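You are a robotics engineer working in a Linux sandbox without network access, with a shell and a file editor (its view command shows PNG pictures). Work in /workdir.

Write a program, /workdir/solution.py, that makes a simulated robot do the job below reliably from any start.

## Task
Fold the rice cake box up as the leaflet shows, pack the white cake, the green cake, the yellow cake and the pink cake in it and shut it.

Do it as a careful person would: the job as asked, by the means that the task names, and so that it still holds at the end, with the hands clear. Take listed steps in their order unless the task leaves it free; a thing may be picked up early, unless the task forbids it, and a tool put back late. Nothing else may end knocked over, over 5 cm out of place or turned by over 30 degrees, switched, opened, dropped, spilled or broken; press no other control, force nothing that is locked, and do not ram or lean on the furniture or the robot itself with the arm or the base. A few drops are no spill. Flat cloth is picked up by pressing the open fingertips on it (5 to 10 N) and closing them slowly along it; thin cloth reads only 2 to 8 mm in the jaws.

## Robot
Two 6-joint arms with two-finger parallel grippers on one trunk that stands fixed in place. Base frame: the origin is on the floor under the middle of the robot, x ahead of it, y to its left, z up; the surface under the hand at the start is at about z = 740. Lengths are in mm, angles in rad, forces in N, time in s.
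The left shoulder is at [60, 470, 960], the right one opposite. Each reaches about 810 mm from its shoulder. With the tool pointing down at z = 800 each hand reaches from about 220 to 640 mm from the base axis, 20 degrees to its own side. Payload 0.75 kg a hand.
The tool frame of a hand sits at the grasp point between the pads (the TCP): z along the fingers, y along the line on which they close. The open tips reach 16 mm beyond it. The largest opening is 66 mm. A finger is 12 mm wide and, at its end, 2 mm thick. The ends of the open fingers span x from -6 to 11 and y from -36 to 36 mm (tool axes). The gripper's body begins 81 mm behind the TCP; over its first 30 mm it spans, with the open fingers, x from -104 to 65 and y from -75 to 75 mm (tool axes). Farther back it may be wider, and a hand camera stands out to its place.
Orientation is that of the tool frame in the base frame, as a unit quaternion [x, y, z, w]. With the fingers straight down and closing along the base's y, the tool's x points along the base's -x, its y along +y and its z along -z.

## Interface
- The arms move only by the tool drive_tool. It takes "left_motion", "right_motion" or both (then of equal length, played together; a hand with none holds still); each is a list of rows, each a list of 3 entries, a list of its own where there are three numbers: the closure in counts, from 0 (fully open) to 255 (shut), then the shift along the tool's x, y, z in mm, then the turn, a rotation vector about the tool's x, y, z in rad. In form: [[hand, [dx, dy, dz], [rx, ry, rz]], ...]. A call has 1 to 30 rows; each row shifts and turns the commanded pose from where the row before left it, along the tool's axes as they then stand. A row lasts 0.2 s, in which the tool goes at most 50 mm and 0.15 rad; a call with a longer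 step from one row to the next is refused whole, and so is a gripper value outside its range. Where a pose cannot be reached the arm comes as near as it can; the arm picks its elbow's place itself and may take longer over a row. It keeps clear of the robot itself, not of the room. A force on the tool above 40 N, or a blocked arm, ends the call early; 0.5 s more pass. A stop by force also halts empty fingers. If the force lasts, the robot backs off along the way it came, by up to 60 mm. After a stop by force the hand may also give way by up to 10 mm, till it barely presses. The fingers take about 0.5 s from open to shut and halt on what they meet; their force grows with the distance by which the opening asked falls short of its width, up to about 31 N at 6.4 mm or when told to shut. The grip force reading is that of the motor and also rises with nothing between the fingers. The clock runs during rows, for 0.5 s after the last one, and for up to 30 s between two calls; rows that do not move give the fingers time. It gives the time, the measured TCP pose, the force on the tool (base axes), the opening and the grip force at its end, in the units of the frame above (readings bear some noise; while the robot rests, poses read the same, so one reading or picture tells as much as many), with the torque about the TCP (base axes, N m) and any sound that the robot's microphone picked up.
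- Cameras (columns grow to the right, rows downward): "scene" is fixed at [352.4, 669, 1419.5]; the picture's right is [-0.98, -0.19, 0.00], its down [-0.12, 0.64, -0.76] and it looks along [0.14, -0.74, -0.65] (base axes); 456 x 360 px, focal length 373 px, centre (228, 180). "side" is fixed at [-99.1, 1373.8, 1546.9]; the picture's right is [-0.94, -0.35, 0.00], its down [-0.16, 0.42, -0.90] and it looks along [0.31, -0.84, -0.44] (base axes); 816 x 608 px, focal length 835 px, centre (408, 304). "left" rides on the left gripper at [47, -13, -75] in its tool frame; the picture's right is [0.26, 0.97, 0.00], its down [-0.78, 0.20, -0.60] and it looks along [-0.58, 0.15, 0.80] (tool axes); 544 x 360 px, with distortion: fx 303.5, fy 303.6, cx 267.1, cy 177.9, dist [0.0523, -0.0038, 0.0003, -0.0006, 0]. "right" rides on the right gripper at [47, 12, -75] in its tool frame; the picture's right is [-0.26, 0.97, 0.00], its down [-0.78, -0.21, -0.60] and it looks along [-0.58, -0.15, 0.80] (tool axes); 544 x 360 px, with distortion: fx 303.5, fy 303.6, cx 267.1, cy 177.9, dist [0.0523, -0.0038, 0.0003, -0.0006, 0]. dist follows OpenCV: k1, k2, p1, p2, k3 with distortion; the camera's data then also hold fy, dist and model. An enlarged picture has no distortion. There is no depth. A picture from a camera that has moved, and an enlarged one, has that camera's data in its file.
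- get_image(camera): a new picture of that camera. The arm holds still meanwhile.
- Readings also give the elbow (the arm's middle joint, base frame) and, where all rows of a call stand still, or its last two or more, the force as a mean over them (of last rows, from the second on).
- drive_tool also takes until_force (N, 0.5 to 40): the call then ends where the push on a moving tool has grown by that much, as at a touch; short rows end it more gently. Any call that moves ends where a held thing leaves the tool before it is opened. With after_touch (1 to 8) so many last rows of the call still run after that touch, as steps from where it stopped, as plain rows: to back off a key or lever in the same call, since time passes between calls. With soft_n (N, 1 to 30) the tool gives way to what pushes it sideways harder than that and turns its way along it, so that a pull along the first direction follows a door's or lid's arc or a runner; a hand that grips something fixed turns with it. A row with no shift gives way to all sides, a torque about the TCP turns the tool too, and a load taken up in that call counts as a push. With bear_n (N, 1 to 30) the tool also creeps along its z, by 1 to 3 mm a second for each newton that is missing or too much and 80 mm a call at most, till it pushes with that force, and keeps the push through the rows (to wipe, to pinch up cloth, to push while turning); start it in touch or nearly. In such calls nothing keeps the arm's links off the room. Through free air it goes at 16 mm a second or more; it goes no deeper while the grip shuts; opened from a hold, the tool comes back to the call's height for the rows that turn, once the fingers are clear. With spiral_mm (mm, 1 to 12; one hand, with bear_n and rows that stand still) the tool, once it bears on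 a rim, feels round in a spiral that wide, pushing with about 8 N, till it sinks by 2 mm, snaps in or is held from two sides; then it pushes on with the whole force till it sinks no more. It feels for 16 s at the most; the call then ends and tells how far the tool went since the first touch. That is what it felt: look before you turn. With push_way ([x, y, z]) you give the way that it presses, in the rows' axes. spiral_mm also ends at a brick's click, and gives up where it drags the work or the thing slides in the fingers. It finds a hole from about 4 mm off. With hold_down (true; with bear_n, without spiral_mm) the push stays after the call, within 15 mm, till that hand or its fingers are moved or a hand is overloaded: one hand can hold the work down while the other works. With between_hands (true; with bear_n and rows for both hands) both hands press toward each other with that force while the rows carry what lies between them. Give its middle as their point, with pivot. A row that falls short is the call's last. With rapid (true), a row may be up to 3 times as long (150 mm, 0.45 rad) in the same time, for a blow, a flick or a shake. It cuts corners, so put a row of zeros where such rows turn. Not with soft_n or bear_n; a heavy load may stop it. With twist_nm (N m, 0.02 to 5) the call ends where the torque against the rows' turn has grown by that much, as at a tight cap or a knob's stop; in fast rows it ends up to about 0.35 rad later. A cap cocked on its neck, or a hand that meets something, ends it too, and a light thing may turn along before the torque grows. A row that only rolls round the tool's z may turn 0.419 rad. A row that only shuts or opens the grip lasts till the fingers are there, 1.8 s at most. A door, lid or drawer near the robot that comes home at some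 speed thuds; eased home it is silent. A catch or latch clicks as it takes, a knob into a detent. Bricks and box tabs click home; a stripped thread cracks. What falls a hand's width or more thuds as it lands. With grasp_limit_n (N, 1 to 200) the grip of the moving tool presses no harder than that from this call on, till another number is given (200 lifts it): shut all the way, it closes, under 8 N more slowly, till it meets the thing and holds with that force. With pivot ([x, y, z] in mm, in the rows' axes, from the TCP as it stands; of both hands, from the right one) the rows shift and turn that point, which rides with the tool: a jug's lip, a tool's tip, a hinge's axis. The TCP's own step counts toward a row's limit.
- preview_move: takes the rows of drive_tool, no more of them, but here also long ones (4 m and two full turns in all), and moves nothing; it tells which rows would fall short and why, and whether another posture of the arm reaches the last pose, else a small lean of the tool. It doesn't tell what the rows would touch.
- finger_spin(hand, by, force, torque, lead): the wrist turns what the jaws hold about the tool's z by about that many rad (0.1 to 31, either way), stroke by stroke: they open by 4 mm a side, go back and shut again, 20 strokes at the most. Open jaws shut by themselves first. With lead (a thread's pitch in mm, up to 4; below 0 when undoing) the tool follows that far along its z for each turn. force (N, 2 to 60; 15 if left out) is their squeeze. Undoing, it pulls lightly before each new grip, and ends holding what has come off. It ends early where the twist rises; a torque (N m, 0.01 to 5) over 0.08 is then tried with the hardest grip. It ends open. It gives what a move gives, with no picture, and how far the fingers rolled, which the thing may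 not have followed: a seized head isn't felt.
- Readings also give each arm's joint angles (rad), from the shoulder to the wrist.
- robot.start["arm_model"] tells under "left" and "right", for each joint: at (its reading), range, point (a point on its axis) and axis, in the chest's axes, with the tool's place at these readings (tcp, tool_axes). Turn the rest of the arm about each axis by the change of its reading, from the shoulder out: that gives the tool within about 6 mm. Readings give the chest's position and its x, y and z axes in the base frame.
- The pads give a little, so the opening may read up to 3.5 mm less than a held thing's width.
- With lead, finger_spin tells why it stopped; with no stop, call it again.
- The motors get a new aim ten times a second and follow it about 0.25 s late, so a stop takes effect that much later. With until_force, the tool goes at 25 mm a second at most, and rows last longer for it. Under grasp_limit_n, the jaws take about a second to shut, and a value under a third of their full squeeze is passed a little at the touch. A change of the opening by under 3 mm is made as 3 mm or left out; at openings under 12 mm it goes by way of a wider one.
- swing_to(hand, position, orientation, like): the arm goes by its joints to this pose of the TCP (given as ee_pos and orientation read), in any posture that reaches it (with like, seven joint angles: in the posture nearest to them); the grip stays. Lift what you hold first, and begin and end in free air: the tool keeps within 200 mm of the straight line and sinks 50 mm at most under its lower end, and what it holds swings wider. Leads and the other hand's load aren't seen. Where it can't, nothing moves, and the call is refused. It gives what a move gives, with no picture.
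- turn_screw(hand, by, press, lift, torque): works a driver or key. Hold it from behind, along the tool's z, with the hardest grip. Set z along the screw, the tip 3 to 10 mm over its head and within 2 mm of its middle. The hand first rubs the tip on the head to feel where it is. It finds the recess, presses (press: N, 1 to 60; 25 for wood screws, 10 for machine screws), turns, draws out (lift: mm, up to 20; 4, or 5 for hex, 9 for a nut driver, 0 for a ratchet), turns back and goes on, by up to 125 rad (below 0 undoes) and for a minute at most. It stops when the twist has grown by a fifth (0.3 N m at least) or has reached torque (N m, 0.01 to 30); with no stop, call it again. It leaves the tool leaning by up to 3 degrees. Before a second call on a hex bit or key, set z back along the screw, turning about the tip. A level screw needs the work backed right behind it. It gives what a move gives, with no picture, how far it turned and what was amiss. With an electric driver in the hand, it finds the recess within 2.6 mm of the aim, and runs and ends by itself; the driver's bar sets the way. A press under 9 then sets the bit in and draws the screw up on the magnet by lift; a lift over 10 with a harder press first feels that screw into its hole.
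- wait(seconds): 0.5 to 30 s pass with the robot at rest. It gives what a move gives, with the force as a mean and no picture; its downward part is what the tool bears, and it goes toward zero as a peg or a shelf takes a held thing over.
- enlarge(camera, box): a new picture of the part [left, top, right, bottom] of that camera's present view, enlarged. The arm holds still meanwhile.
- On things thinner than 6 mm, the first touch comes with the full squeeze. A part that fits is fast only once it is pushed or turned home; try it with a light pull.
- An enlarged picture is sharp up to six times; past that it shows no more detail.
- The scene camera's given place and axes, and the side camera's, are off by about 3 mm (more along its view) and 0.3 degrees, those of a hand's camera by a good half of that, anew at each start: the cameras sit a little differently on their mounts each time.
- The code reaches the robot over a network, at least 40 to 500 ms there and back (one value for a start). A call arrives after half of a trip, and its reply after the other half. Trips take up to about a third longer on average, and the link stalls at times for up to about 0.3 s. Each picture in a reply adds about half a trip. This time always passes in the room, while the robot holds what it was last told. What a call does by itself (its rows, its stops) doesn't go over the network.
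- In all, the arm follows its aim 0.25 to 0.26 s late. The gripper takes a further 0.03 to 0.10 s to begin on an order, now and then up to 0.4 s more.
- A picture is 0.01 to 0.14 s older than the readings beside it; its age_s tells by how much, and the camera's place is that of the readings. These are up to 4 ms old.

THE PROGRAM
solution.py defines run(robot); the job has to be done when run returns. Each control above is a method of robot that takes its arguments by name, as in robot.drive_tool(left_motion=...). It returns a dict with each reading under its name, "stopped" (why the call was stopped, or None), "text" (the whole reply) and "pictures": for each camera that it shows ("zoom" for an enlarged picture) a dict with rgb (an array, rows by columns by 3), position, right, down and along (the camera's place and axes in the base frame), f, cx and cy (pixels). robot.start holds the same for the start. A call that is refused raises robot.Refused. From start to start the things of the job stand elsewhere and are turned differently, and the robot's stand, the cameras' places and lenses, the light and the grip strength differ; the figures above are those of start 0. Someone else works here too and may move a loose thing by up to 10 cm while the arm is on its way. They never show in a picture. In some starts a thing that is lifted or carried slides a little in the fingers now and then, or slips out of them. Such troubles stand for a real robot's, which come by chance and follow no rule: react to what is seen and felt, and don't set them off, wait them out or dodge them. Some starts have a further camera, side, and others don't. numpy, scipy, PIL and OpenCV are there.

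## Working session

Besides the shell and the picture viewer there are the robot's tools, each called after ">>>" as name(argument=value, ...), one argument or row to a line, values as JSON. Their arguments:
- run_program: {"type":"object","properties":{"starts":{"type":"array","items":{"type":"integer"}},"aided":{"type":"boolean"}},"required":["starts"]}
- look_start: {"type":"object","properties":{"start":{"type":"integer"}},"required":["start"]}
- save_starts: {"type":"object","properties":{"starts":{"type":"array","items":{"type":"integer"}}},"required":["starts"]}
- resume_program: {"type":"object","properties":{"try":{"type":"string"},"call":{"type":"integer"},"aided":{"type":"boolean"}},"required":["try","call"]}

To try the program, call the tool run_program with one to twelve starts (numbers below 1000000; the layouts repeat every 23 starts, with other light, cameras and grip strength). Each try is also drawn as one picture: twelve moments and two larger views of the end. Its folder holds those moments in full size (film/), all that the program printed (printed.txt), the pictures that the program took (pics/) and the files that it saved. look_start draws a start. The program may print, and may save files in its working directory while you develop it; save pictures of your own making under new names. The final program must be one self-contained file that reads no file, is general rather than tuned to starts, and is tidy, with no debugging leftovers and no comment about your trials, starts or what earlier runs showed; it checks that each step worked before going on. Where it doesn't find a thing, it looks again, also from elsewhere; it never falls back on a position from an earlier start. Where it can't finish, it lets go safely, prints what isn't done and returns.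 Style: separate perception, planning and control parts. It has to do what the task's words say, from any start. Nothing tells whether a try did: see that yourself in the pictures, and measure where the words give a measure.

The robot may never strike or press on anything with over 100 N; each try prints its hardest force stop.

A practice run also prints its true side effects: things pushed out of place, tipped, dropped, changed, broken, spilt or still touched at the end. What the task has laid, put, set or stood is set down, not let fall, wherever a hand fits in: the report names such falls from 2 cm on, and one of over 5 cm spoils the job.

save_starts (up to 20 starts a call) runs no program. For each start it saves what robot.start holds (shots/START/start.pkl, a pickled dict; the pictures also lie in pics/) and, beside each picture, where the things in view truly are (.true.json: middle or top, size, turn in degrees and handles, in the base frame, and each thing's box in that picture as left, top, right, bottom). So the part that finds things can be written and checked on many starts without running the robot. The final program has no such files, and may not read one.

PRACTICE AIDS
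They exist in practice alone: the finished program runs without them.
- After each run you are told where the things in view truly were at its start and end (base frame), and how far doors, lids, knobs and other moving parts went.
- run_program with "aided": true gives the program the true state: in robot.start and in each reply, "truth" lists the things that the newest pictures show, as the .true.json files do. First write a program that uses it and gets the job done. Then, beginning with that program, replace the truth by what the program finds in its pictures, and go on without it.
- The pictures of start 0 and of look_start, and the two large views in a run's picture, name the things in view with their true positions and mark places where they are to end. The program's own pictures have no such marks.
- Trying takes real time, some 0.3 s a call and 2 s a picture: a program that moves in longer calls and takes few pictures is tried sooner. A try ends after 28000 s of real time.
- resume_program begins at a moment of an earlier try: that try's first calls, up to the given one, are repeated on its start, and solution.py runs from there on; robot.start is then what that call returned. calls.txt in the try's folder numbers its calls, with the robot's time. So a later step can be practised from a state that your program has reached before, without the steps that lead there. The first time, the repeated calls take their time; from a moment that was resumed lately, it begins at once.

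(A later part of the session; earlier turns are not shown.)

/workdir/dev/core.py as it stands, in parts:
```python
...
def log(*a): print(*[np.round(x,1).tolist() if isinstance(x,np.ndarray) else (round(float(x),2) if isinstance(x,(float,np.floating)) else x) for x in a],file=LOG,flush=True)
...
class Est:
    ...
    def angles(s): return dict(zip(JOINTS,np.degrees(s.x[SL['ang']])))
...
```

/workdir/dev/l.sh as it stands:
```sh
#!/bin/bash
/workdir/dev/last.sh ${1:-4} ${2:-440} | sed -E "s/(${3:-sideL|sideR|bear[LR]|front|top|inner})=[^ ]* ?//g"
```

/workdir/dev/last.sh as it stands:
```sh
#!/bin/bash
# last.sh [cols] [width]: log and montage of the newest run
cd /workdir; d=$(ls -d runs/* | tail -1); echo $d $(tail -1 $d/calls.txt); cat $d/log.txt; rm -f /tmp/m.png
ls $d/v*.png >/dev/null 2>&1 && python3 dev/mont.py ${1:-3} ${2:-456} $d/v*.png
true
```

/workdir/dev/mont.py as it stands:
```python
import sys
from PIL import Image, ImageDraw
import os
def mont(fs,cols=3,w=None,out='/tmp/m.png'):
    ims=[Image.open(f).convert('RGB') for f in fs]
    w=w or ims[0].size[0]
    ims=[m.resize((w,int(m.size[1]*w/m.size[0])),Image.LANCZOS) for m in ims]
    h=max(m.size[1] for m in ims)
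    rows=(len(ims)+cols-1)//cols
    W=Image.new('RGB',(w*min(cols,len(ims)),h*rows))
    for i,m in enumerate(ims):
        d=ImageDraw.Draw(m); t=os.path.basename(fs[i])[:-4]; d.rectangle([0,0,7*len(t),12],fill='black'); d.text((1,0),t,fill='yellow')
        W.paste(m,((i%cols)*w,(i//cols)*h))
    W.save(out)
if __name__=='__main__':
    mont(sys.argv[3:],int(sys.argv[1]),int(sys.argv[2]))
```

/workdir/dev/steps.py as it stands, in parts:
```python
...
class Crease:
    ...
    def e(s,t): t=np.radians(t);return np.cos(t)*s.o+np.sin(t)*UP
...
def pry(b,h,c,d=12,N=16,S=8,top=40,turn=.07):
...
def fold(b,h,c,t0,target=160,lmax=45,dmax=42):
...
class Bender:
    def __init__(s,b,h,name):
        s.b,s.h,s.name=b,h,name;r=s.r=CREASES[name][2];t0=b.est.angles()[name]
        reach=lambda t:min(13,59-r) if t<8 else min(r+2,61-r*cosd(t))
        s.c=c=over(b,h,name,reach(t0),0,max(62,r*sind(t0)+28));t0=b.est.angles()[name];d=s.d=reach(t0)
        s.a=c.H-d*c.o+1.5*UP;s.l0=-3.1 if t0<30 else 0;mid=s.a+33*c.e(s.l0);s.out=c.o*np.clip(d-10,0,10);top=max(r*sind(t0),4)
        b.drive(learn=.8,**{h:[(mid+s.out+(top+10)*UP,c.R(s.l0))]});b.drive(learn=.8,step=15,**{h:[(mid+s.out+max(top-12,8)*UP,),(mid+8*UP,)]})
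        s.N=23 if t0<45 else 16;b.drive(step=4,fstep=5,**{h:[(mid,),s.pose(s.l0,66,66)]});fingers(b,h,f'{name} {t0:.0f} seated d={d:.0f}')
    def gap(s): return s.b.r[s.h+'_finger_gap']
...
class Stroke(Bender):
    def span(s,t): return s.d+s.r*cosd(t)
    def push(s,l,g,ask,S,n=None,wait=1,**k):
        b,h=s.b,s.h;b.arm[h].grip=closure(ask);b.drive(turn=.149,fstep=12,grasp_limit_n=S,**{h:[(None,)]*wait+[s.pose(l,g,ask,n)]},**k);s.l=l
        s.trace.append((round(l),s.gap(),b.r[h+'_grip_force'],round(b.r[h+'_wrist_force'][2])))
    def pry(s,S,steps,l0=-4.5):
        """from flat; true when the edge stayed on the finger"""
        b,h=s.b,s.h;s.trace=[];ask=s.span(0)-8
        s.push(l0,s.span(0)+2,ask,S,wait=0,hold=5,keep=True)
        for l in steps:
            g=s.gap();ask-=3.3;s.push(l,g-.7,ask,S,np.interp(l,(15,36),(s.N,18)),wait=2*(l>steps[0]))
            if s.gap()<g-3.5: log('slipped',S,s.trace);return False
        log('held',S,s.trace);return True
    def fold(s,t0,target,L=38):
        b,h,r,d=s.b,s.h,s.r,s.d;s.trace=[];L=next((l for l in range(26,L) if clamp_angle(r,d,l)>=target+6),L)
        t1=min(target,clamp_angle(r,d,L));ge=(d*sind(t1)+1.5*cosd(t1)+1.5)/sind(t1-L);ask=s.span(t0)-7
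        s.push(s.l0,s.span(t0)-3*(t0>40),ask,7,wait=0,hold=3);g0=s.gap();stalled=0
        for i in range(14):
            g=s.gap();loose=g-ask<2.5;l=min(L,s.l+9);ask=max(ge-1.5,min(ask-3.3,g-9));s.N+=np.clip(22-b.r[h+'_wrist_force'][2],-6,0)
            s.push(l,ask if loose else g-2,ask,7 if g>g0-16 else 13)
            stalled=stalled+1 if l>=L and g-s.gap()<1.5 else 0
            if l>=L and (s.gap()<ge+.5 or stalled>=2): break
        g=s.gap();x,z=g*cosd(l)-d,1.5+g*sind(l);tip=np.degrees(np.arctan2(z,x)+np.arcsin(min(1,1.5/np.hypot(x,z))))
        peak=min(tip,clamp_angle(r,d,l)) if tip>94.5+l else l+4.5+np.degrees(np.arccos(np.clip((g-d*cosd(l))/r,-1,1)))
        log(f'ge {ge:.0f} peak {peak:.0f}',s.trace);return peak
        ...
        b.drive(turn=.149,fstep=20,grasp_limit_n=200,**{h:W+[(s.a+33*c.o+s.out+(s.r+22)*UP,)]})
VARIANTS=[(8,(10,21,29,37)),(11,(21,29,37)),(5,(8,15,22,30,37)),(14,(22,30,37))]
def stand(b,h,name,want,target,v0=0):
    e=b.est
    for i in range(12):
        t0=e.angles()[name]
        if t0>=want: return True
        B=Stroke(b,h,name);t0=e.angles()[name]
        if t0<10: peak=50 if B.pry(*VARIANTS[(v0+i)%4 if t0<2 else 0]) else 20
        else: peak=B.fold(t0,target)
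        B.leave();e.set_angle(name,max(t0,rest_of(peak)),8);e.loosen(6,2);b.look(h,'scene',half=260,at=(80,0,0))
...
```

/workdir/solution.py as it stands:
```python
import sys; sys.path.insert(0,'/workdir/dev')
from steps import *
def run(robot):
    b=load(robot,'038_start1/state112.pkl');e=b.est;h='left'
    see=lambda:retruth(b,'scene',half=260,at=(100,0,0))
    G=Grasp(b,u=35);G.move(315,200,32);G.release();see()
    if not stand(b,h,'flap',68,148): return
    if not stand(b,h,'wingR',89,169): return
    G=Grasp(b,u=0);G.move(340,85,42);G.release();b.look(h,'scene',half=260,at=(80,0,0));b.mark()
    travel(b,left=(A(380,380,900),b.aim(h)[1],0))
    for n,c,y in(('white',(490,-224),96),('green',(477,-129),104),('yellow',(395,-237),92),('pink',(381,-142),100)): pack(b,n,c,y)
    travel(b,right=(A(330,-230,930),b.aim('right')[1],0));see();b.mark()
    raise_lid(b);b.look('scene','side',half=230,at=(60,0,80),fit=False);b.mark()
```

```bash
cd /workdir; dev/l.sh | sed -E "s/\{'n'[^}]*\}//; s/\('left'[^)]*\)//" | cut -c1-330
```

```text
runs/049_start1 516 818.7 s enlarge
5 ('pinched', [-28, 88, -60]) + [36.1, 88.7, 24.2] - [36.1, 86.8, 24.2] gap 1.9 grip 32.7 F [-1.3, -5.3, -5.1]
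9  TRUE [323.0, 201.0, 742.0] 32.0 0 wingL=91
11    box [323.7, 200.5, 31.8] TRUE [323.0, 201.0, 742.0] 32.0 0 wingL=91(91) wingR=4(4)
14 ('flap 0 seated d=13', [146, 710, 10]) + [335.2, -0.5, -0.5] - [270.0, 0.2, 2.0] gap 65.3 grip 0.0 F [3.8, -3.4, 29.1]
slipped 8 [(-4, 64.3, 6.0, 25), (10, 43.5, 0.0, 18)]
19    box [322.0, 199.9, 32.1] TRUE [322.0, 200.0, 742.0] 32.0 0 wingL=91(91) wingR=4(4)
21    box [322.0, 199.9, 32.1] TRUE [322.0, 200.0, 742.0] 32.0 0 wingL=91(91) wingR=4(4)
24 ('flap -0 seated d=13', [86, 383, 180]) + [334.0, -1.0, 0.9] - [269.5, -0.2, 3.3] gap 64.5 grip 0.0 F [-4.3, 2.1, 31.7]
slipped 11 [(-4, 58.8, 7.7, 29), (21, 43.0, 0.1, 20)]
29    box [321.8, 201.5, 31.8] TRUE [321.0, 202.0, 742.0] 32.0 0 flap=1(0) wingL=91(91) wingR=4(4)
31    box [321.9, 201.6, 31.8] TRUE [321.0, 202.0, 742.0] 32.0 0 flap=1(0) wingL=91(91) wingR=4(4)
34 ('flap 0 seated d=13', [83, 266, -10]) + [335.1, 0.2, 1.2] - [270.6, 1.1, 3.5] gap 64.5 grip 0.1 F [4.0, -4.7, 24.5]
slipped 5 [(-4, 63.0, 5.2, 21), (8, 43.3, 0.0, 15)]
39    box [319.8, 200.7, 32.0] TRUE [319.0, 201.0, 742.0] 32.0 0 flap=1(-0) wingL=91(91) wingR=4(4)
41    box [319.8, 200.7, 32.0] TRUE [319.0, 201.0, 742.0] 32.0 0 flap=1(-0) wingL=91(91) wingR=4(4)
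44 ('flap -0 seated d=13', [134, -296, 190]) + [334.8, -0.9, 0.7] - [270.0, 0.2, 3.2] gap 64.9 grip 0.2 F [1.6, -2.0, 29.7]
slipped 14 [(-4, 52.9, 9.2, 27), (22, 44.1, 6.1, 14)]
49    box [318.9, 187.3, 35.0] TRUE [318.0, 187.0, 742.0] 35.0 0 flap=9(7) wingL=91(91) wingR=4(4)
51    box [318.9, 187.2, 35.0] TRUE [318.0, 187.0, 742.0] 35.0 0 flap=9(8) wingL=91(91) wingR=4(4)
54 ('flap 8 seated d=13', [-48, -382, 60]) + [335.0, -0.5, 1.6] - [270.6, 0.6, 3.9] gap 64.5 grip 0.0 F [-0.7, -0.8, 25.1]
slipped 8 [(-4, 61.1, 4.8, 25), (10, 43.0, 0.0, 17)]
59    box [317.5, 186.6, 35.1] TRUE [317.0, 187.0, 742.0] 35.0 0 flap=9(8) wingL=91(91) wingR=4(4)
61    box [317.5, 186.6, 35.1] TRUE [317.0, 187.0, 742.0] 35.0 0 flap=9(8) wingL=91(91) wingR=4(4)
64 ('flap 8 seated d=13', [137, 368, 110]) + [334.8, -0.1, 1.3] - [270.4, 0.8, 3.6] gap 64.5 grip 0.1 F [2.5, -3.1, 33.3]
slipped 8 [(-4, 63.4, 6.5, 29), (10, 44.5, 0.1, 20)]
69    box [315.2, 185.7, 35.1] TRUE [315.0, 186.0, 742.0] 35.0 0 flap=9(8) wingL=91(91) wingR=4(4)
71    box [315.2, 185.7, 35.1] TRUE [315.0, 186.0, 742.0] 35.0 0 flap=9(8) wingL=91(91) wingR=4(4)
74 ('flap 8 seated d=13', [144, -212, 190]) + [334.7, -0.6, 1.3] - [269.9, 0.3, 3.7] gap 64.9 grip 0.0 F [-0.7, -1.5, 29.7]
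slipped 8 [(-4, 63.2, 5.0, 26), (10, 43.3, 0.0, 17)]
79    box [314.0, 185.0, 35.2] TRUE [314.0, 185.0, 742.0] 35.0 0 flap=9(8) wingL=91(91) wingR=4(3)
81    box [314.1, 185.1, 35.2] TRUE [314.0, 185.0, 742.0] 35.0 0 flap=9(8) wingL=91(91) wingR=4(3)
84 ('flap 8 seated d=13', [138, 490, 100]) + [336.1, 0.6, 1.2] - [271.7, 1.4, 3.5] gap 64.5 grip 0.2 F [2.6, -3.6, 30.2]
slipped 8 [(-4, 63.2, 6.1, 28), (10, 43.0, 0.1, 19)]
89    box [312.7, 184.6, 35.2] TRUE [312.0, 185.0, 742.0] 35.0 0 flap=9(8) wingL=91(91) wingR=4(3)
91    box [312.7, 184.6, 35.2] TRUE [312.0, 185.0, 742.0] 35.0 0 flap=9(8) wingL=91(91) wingR=4(3)
94 ('flap 8 seated d=13', [-61, -434, 260]) + [335.3, -0.4, 1.9] - [271.4, 0.9, 4.2] gap 64.0 grip 0.1 F [-4.4, 1.1, 28.3]
slipped 8 [(-4, 63.0, 5.9, 26), (10, 45.4, 0.0, 17)]
99    box [311.9, 184.8, 35.2] TRUE [311.0, 185.0, 742.0] 35.0 0 flap=9(8) wingL=91(91) wingR=4(3)
101    box [311.8, 184.8, 35.3] TRUE [311.0, 185.0, 742.0] 35.0 0 flap=9(8) wingL=91(91) wingR=4(3)
104 ('flap 8 seated d=13', [69, -318, 230]) + [335.9, 0.7, 1.6] - [271.6, 1.8, 4.1] gap 64.3 grip 0.1 F [-0.9, -0.5, 30.6]
slipped 8 [(-4, 61.9, 7.2, 29), (10, 43.9, 0.0, 20)]
109    box [309.1, 183.6, 35.3] TRUE [309.0, 184.0, 742.0] 35.0 0 flap=9(8) wingL=91(91) wingR=4(3)
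111    box [309.1, 183.6, 35.3] TRUE [309.0, 184.0, 742.0] 35.0 0 flap=9(8) wingL=91(91) wingR=4(3)
114 ('flap 8 seated d=13', [25, -692, 160]) + [332.7, 1.1, 1.7] - [269.0, 2.2, 4.3] gap 63.8 grip 0.1 F [-5.9, 5.2, 28.7]
slipped 8 [(-4, 59.2, 5.4, 27), (10, 42.2, 0.0, 22)]
119    box [309.6, 184.1, 35.2] TRUE [309.0, 184.0, 742.0] 35.0 0 flap=9(8) wingL=91(91) wingR=4(3)
121    box [309.5, 184.1, 35.2] TRUE [309.0, 184.0, 742.0] 35.0 0 flap=9(8) wingL=91(91) wingR=4(3)
124 ('flap 8 seated d=13', [-63, -298, 270]) + [335.2, -0.3, 1.8] - [270.5, 0.8, 4.2] gap 64.7 grip 0.1 F [-1.9, -1.0, 30.2]
slipped 8 [(-4, 63.2, 4.9, 25), (10, 43.3, 0.5, 22)]
129    box [307.8, 183.7, 35.1] TRUE [307.0, 184.0, 742.0] 35.0 0 flap=9(8) wingL=91(91) wingR=4(3)
```

```bash
cd /workdir; python3 - <<'E'
s=open('dev/steps.py').read()
a=s.index("    def pry(s,S,steps,l0=-4.5):");b=s.index("    def fold(s,t0,target,L=38):")
s=s[:a]+'''    def pry(s,S,steps,flat):
        """from flat; true when the edge stayed on the finger"""
        b,h=s.b,s.h;s.trace=[];ask=s.span(0)-5
        for l in ((-4,-3,-2.2,-1.5) if flat else (-3.1,-2,-1)):
            ask-=3.3;s.push(l,s.span(0)+1,ask,S,wait=0,hold=4 if not s.trace else 2,keep=flat)
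            if s.gap()<s.span(0)+1.5: break
        for l in steps:
            g=s.gap();ask-=3.3;s.push(l,g-.7,ask,S if l==steps[0] else 7,np.interp(l,(15,36),(s.N,18)),wait=2*(l>steps[0]))
            if b.r[h+'_grip_force']<1.5 and s.gap()<g-3.5: log('slipped',S,s.trace);return False
        log('held',S,s.trace);return True
'''+s[b:]
s=s.replace("VARIANTS=[(8,(10,21,29,37)),(11,(21,29,37)),(5,(8,15,22,30,37)),(14,(22,30,37))]","VARIANTS=[(12,(22,30,38)),(14,(22,30,38)),(11,(12,22,30,38)),(16,(24,31,38))]")
s=s.replace("B.pry(*VARIANTS[(v0+i)%4 if t0<2 else 0]) else 20","(B.pry(*VARIANTS[(v0+i)%4],True) if t0<2.5 else B.pry(7,(11,21,30,38),False)) else 20").replace("peak=50 if (B.pry","peak=50 if (B.pry")
s=s.replace("for i in range(12):\n        t0=e.angles()[name]","for i in range(8):\n        t0=e.angles()[name]")
s=s.replace("reach=lambda t:min(13,59-r) if t<8","reach=lambda t:min(16,60-r) if t<8")
open('dev/steps.py','w').write(s)
E
grep -n "peak=50" dev/steps.py; python3 dev/dry.py
cat > dev/l.sh <<'E'
#!/bin/bash
/workdir/dev/last.sh ${1:-4} ${2:-440} | sed -E "s/(${3:-sideL|sideR|bear[LR]|front|top|inner})=[^ ]* ?//g; s/\{'n'[^}]*\}//; s/\('(left|right|scene|side)'[^)]*\)//; s/, 74[12].0//; s/\.0([], ])/\1/g" | cut -c1-300
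E
```

```text
397:        if t0<10: peak=50 if (B.pry(*VARIANTS[(v0+i)%4],True) if t0<2.5 else B.pry(7,(11,21,30,38),False)) else 20
 dry ok
```

>>> resume_program(
  try="038_start1",
  call=387,
  aided=true,
)

```text
start 1: the program ran to its end; ended at 1011 s after 189 calls; force stops 0; side effects: shorts basket was pushed out of place; picture: runs/050_start1/film.png
truly, at the start (base frame, mm): rice cake box middle [379.0, 185.0, 741.0], turned -81.0 degrees; white cake middle [490.0, -224.0, 767.0], turned 96.0 degrees; rice cake box inside top [380.0, 185.0, 743.0], turned -81.0 degrees; green cake middle [477.0, -129.0, 767.0], turned 104.0 degrees; yellow cake middle [395.0, -237.0, 767.0], turned 92.0 degrees; pink cake middle [381.0, -142.0, 767.0], turned 100.0 degrees; cake board middle [436.0, -183.0, 746.0], turned 98.0 degrees; rice cake box right front ear middle [290.0, 59.0, 741.0], turned to -0.0 degrees (shut 90.0, open 0.0); rice cake box wall top middle [246.0, 164.0, 741.0], turned to -0.0 degrees (shut 90.0, open 0.0); rice cake box front wall middle [274.0, 169.0, 741.0], turned to -0.0 degrees (shut 90.0, open 0.0); rice cake box inner wall middle [219.0, 160.0, 741.0], turned to -0.0 degrees (shut 90.0, open 0.0); rice cake box right side middle [396.0, 75.0, 741.0], turned to 0.0 degrees (shut 90.0, open 0.0); rice cake box left front ear middle [255.0, 278.0, 741.0], turned to -0.0 degrees (shut 90.0, open 0.0); rice cake box left side middle [362.0, 295.0, 741.0], turned to 0.0 degrees (shut 90.0, open 0.0); rice cake box right back ear middle [500.0, 92.0, 741.0], turned to 0.0 degrees (shut 90.0, open 0.0); rice cake box back wall middle [484.0, 202.0, 741.0], turned to -0.0 degrees (shut 90.0, open 0.0)
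truly, at the end (base frame, mm): rice cake box middle [323.0, 53.0, 741.0], turned -46.0 degrees; white cake middle [296.0, 80.0, 758.0], turned 134.0 degrees; rice cake box inside top [324.0, 55.0, 743.0], turned -46.0 degrees; green cake middle [263.0, 45.0, 758.0], turned 134.0 degrees; yellow cake middle [342.0, 32.0, 758.0], turned 134.0 degrees; pink cake middle [309.0, -2.0, 758.0], turned 134.0 degrees; rice cake box lid flap middle [522.0, 246.0, 808.0], turned to 72.3 degrees (shut 90.0, open 0.0); rice cake box left lid wing middle [411.0, 252.0, 785.0], turned to 90.7 degrees (shut 90.0, open 0.0); rice cake box right lid wing middle [524.0, 135.0, 785.0], turned to 92.0 degrees (shut 90.0, open 0.0); rice cake box lid middle [469.0, 195.0, 766.0], turned to 13.6 degrees (shut 90.0, open 0.0); rice cake box left back ear middle [340.0, 153.0, 766.0], turned to 82.9 degrees (shut 90.0, open 0.0); cake board middle [436.0, -183.0, 746.0], turned 98.0 degrees; rice cake box right back ear middle [424.0, 68.0, 767.0], turned to 79.5 degrees (shut 90.0, open 0.0); rice cake box back wall middle [399.0, 127.0, 743.0], turned to 3.1 degrees (shut 90.0, open 0.0); rice cake box left side middle [262.0, 116.0, 766.0], turned to 90.0 degrees (shut 90.0, open 0.0); rice cake box right side middle [383.0, -9.0, 766.0], turned to 88.7 degrees (shut 90.0, open 0.0)
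truly, parts that move: rice cake box right front ear turns from 90 (shut) to 0 (open) degrees: -0 at the start, -0 to -0 on the way, -0 at the end; rice cake box wall top turns from 90 (shut) to 0 (open) degrees: -0 at the start, -0 to 79.4 on the way, 79.4 at the end; rice cake box front wall turns from 90 (shut) to 0 (open) degrees: -0 at the start, -0 to 89.5 on the way, 89.5 at the end; rice cake box inner wall turns from 90 (shut) to 0 (open) degrees: -0 at the start, -0 to 99.8 on the way, 99.6 at the end; rice cake box right side turns from 90 (shut) to 0 (open) degrees: 0 at the start, 0 to 88.7 on the way, 88.7 at the end; rice cake box left front ear turns from 90 (shut) to 0 (open) degrees: -0 at the start, -0 to -0 on the way, -0 at the end; rice cake box left side turns from 90 (shut) to 0 (open) degrees: 0 at the start, 0 to 90.5 on the way, 90 at the end; rice cake box right back ear turns from 90 (shut) to 0 (open) degrees: 0 at the start, 0 to 79.8 on the way, 79.5 at the end
```

```bash
cd /workdir; dev/l.sh 4 440 'sideL|sideR|bear[LR]|front|top|inner|wingL'
```

```text
runs/050_start1 576 1011 s enlarge
5 ('pinched', [10, 63, -60]) + [36.1, 87.6, 25.4] - [36.1, 85.7, 25.4] gap 1.9 grip 32.7 F [-1.4, -5.2, -5.1]
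9  TRUE [320, 202] 32 0 
11    box [321, 201.6, 31.7] TRUE [320, 202] 32 0 wingR=4(4)
14 ('flap 0 seated d=16', [149, 1001, -70]) + [332.4, -1.4, -0.4] - [266.5, -0.8, 2.2] gap 65.9 grip 0.5 F [5.4, -5, 26.4]
slipped 12 [(-4, 59.2, 7.2, 26), (-3, 56.3, 9.7, 26), (22, 40.5, 0, 13)]
20    box [317.8, 200.1, 32.1] TRUE [318, 200] 32 0 wingR=4(4)
22    box [317.8, 200.1, 32.1] TRUE [318, 200] 32 0 wingR=4(4)
25 ('flap -1 seated d=16', [-114, -483, 210]) + [332.1, 0.4, 1.3] - [267.9, 1.6, 3.9] gap 64.3 grip 0 F [-6.4, 3.3, 25.8]
slipped 14 [(-4, 55.9, 12.2, 26), (22, 44.7, 0.1, 14)]
30    box [320.5, 195.4, 33.4] TRUE [320, 196] 34 0 flap=1(0) wingR=4(4)
32    box [320.5, 195.4, 33.4] TRUE [320, 196] 34 0 flap=1(0) wingR=4(4)
35 ('flap 0 seated d=16', [-84, 91, 200]) + [330.2, 0.9, 0.9] - [266.2, 1.7, 3.3] gap 64 grip 0.1 F [-5, 2.9, 27.4]
slipped 11 [(-4, 59, 7.8, 27), (-3, 56.7, 9.7, 27), (12, 55.4, 9.5, 16), (22, 38.4, 0.1, 14)]
42    box [319.8, 192.3, 33.9] TRUE [319, 192] 34 0 flap=7(6) wingR=4(4)
44    box [319.8, 192.3, 33.9] TRUE [319, 192] 34 0 flap=7(6) wingR=4(4)
47 ('flap 6 seated d=16', [-29, 405, 150]) + [332.7, -0, 1] - [268.9, 0.7, 3.3] gap 63.8 grip 0.1 F [-1.9, -0.1, 27.5]
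held 7 [(-3, 53.8, 4, 18), (11, 52.3, 5.8, 15), (21, 51.2, 3.9, 14), (30, 49.6, 6.1, 13), (38, 47.5, 4.8, 17)]
55    box [318.4, 191.6, 34.1] TRUE [318, 192] 34 0 flap=26(25) wingR=4(4)
57    box [318.4, 191.5, 34.1] TRUE [318, 192] 34 0 flap=26(25) wingR=4(4)
60 ('flap 25 seated d=24', [49, 341, 160]) + [325.4, -0.8, 1.6] - [261.1, -0.2, 4] gap 64.3 grip 0 F [-3, -0.2, 27.7]
ge 14 peak 149 [(-3, 57.1, 8.4, 21), (6, 54.4, 6.7, 16), (15, 50.2, 5.8, 14), (24, 42, 0, 16), (33, 33.6, 0, 20), (37, 23.1, 0.1, 29), (37, 13.7, 0, 22)]
70    box [311.2, 185.6, 33.5] TRUE [311, 186] 34 0 flap=72(74) wingR=4(4)
72    box [311.3, 185.5, 33.5] TRUE [311, 186] 34 0 flap=72(74) wingR=4(4)
75 ('wingR 4 seated d=16', [-360, -253, -230]) + [219.1, -64.9, 2.9] - [219.6, -129.7, 0.2] gap 64.9 grip 0.1 F [-6.6, 11.7, 26.8]
held 7 [(-3, 57.8, 4.3, 18), (11, 56.3, 5.8, 13), (21, 54.6, 7.2, 13), (30, 52.3, 5.1, 12), (38, 39.5, 1.7, 8)]
83    box [298.5, 199, 34.5] TRUE [298, 199] 35 0 flap=72(74) wingR=25(23)
85    box [298.5, 199, 34.5] TRUE [298, 199] 35 0 flap=72(74) wingR=25(23)
88 ('wingR 23 seated d=23', [639, 47, -230]) + [220.1, -59.7, 3.2] - [220.4, -124.4, 0.4] gap 64.7 grip 0.1 F [3.1, -3, 26.9]
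ge 12 peak 153 [(-3, 58, 7.1, 19), (6, 55.6, 4.2, 15), (15, 51.9, 5.9, 14), (24, 47.5, 4.3, 13), (33, 38.6, 0, 13), (38, 29.4, 0.1, 17), (38, 19.1, 0.1, 19), (38, 8.4, 24.9, 23)]
99    box [294.7, 208.3, 37.9] TRUE [294, 208] 38 0 flap=72(74) wingR=76(75)
101    box [294.5, 208.2, 37.8] TRUE [294, 208] 38 0 flap=72(74) wingR=76(75)
104 ('wingR 75 seated d=44', [926, 117, -250]) + [220.1, -39.2, 3.3] - [220.3, -103.2, 3.5] gap 64 grip 0.9 F [0.3, 2, 22.2]
ge 14 peak 169 [(0, 49.6, 1.3, 15), (9, 42.8, 7.6, 13), (18, 34.6, 3.2, 10), (26, 26.7, 0, 9), (26, 16.8, 0, 9), (26, 13.4, 7.6, 9)]
113    box [294.4, 211.5, 39.5] TRUE [294, 211] 40 0 flap=72(74) wingR=92(92)
118 ('pinched', [124, 40, -60]) + [-0.7, 87, 28.3] - [-0.7, 85.1, 28.3] gap 1.9 grip 33.3 F [0.1, -4.4, -3.7]
123    box [342.9, 83.6, 42.1] TRUE [344, 84] 43 0 
MARK 123 t 900.2
127  TRUE [344, 84] 43 0 flap=72 wingR=92
white gap 49.8 4.8
133  TRUE [344, 84] 43 0 
gap 49.8 3.9
135 placed r tip [27.3, 32.6, 13.6] err [-2.7, -0.4, -4.4] F [-8.1, -4, 1.9] gap 49.8 q [68, 65, 41, -12, 55, 31]
140  TRUE [344, 84] 43 0 flap=72 
green gap 49.8 4.2
146  TRUE [344, 84] 43 0 flap=72 
gap 49.8 3.7
148 placed r tip [-30.1, 32.1, 15.6] err [-3.1, -0.9, -2.4] F [-4.7, -3, 2.4] gap 49.8 q [71, 51, 67, -15, 43, 38]
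153  TRUE [344, 84] 43 0 flap=72 
yellow gap 49.8 4.1
159  TRUE [344, 84] 43 0 
gap 49.8 4.4
161 placed r tip [28.9, -29.9, 18.9] err [-1.1, 3.1, 0.9] F [0.8, 0.5, 1.3] gap 49.8 q [62, 57, 56, -11, 47, 25]
166  TRUE [344, 84] 43 0 flap=72 
pink gap 49.8 4.8
172  TRUE [344, 84] 43 0 
gap 49.8 4.6
174 placed r tip [-27.2, -32.1, 18.3] err [-0.2, 1, 0.3] F [0.1, 0.4, 2] gap 49.8 q [64, 46, 78, -14, 36, 31]
178  TRUE [344, 84] 43 0 flap=72 wingR=92
MARK 178 t 989.8
182 ('flap pinched', [-120, -11, -110]) + [289.2, -0.1, 19.8] - [287.4, -0.1, 20.4] gap 1.9 grip 32.5 F [-0.1, 0.3, 3.7]
184  TRUE [302, 31, 756] 44 10 back=21 lid=48 flap=86 wingR=92
189  TRUE [323, 53] 44 0 back=3 lid=14 flap=72 wingR=92
MARK 189 t 1010.1
```

```bash
cd /workdir; wc -l dev/*.py; cat solution.py; nproc; free -g
```

```text
   67 dev/base.py
  132 dev/boxm.py
   36 dev/cal1.py
   32 dev/cal2.py
  304 dev/core.py
   22 dev/dry.py
   23 dev/fric.py
   29 dev/kin.py
   16 dev/mont.py
  421 dev/steps.py
   15 dev/top.py
 1097 total
import sys; sys.path.insert(0,'/workdir/dev')
from steps import *
def run(robot):
    b=load(robot,'038_start1/state112.pkl');e=b.est;h='left'
    see=lambda:retruth(b,'scene',half=260,at=(100,0,0))
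    G=Grasp(b,u=35);G.move(315,200,32);G.release();see()
    if not stand(b,h,'flap',68,148): return
    if not stand(b,h,'wingR',89,169): return
    G=Grasp(b,u=0);G.move(340,85,42);G.release();b.look(h,'scene',half=260,at=(80,0,0));b.mark()
    travel(b,left=(A(380,380,900),b.aim(h)[1],0))
    for n,c,y in(('white',(490,-224),96),('green',(477,-129),104),('yellow',(395,-237),92),('pink',(381,-142),100)): pack(b,n,c,y)
    travel(b,right=(A(330,-230,930),b.aim('right')[1],0));see();b.mark()
    raise_lid(b);b.look('scene','side',half=230,at=(60,0,80),fit=False);b.mark()
2
               total        used        free      shared  buff/cache   available
Mem:               3           0           3           0           0           3
Swap:              0           0           0
```

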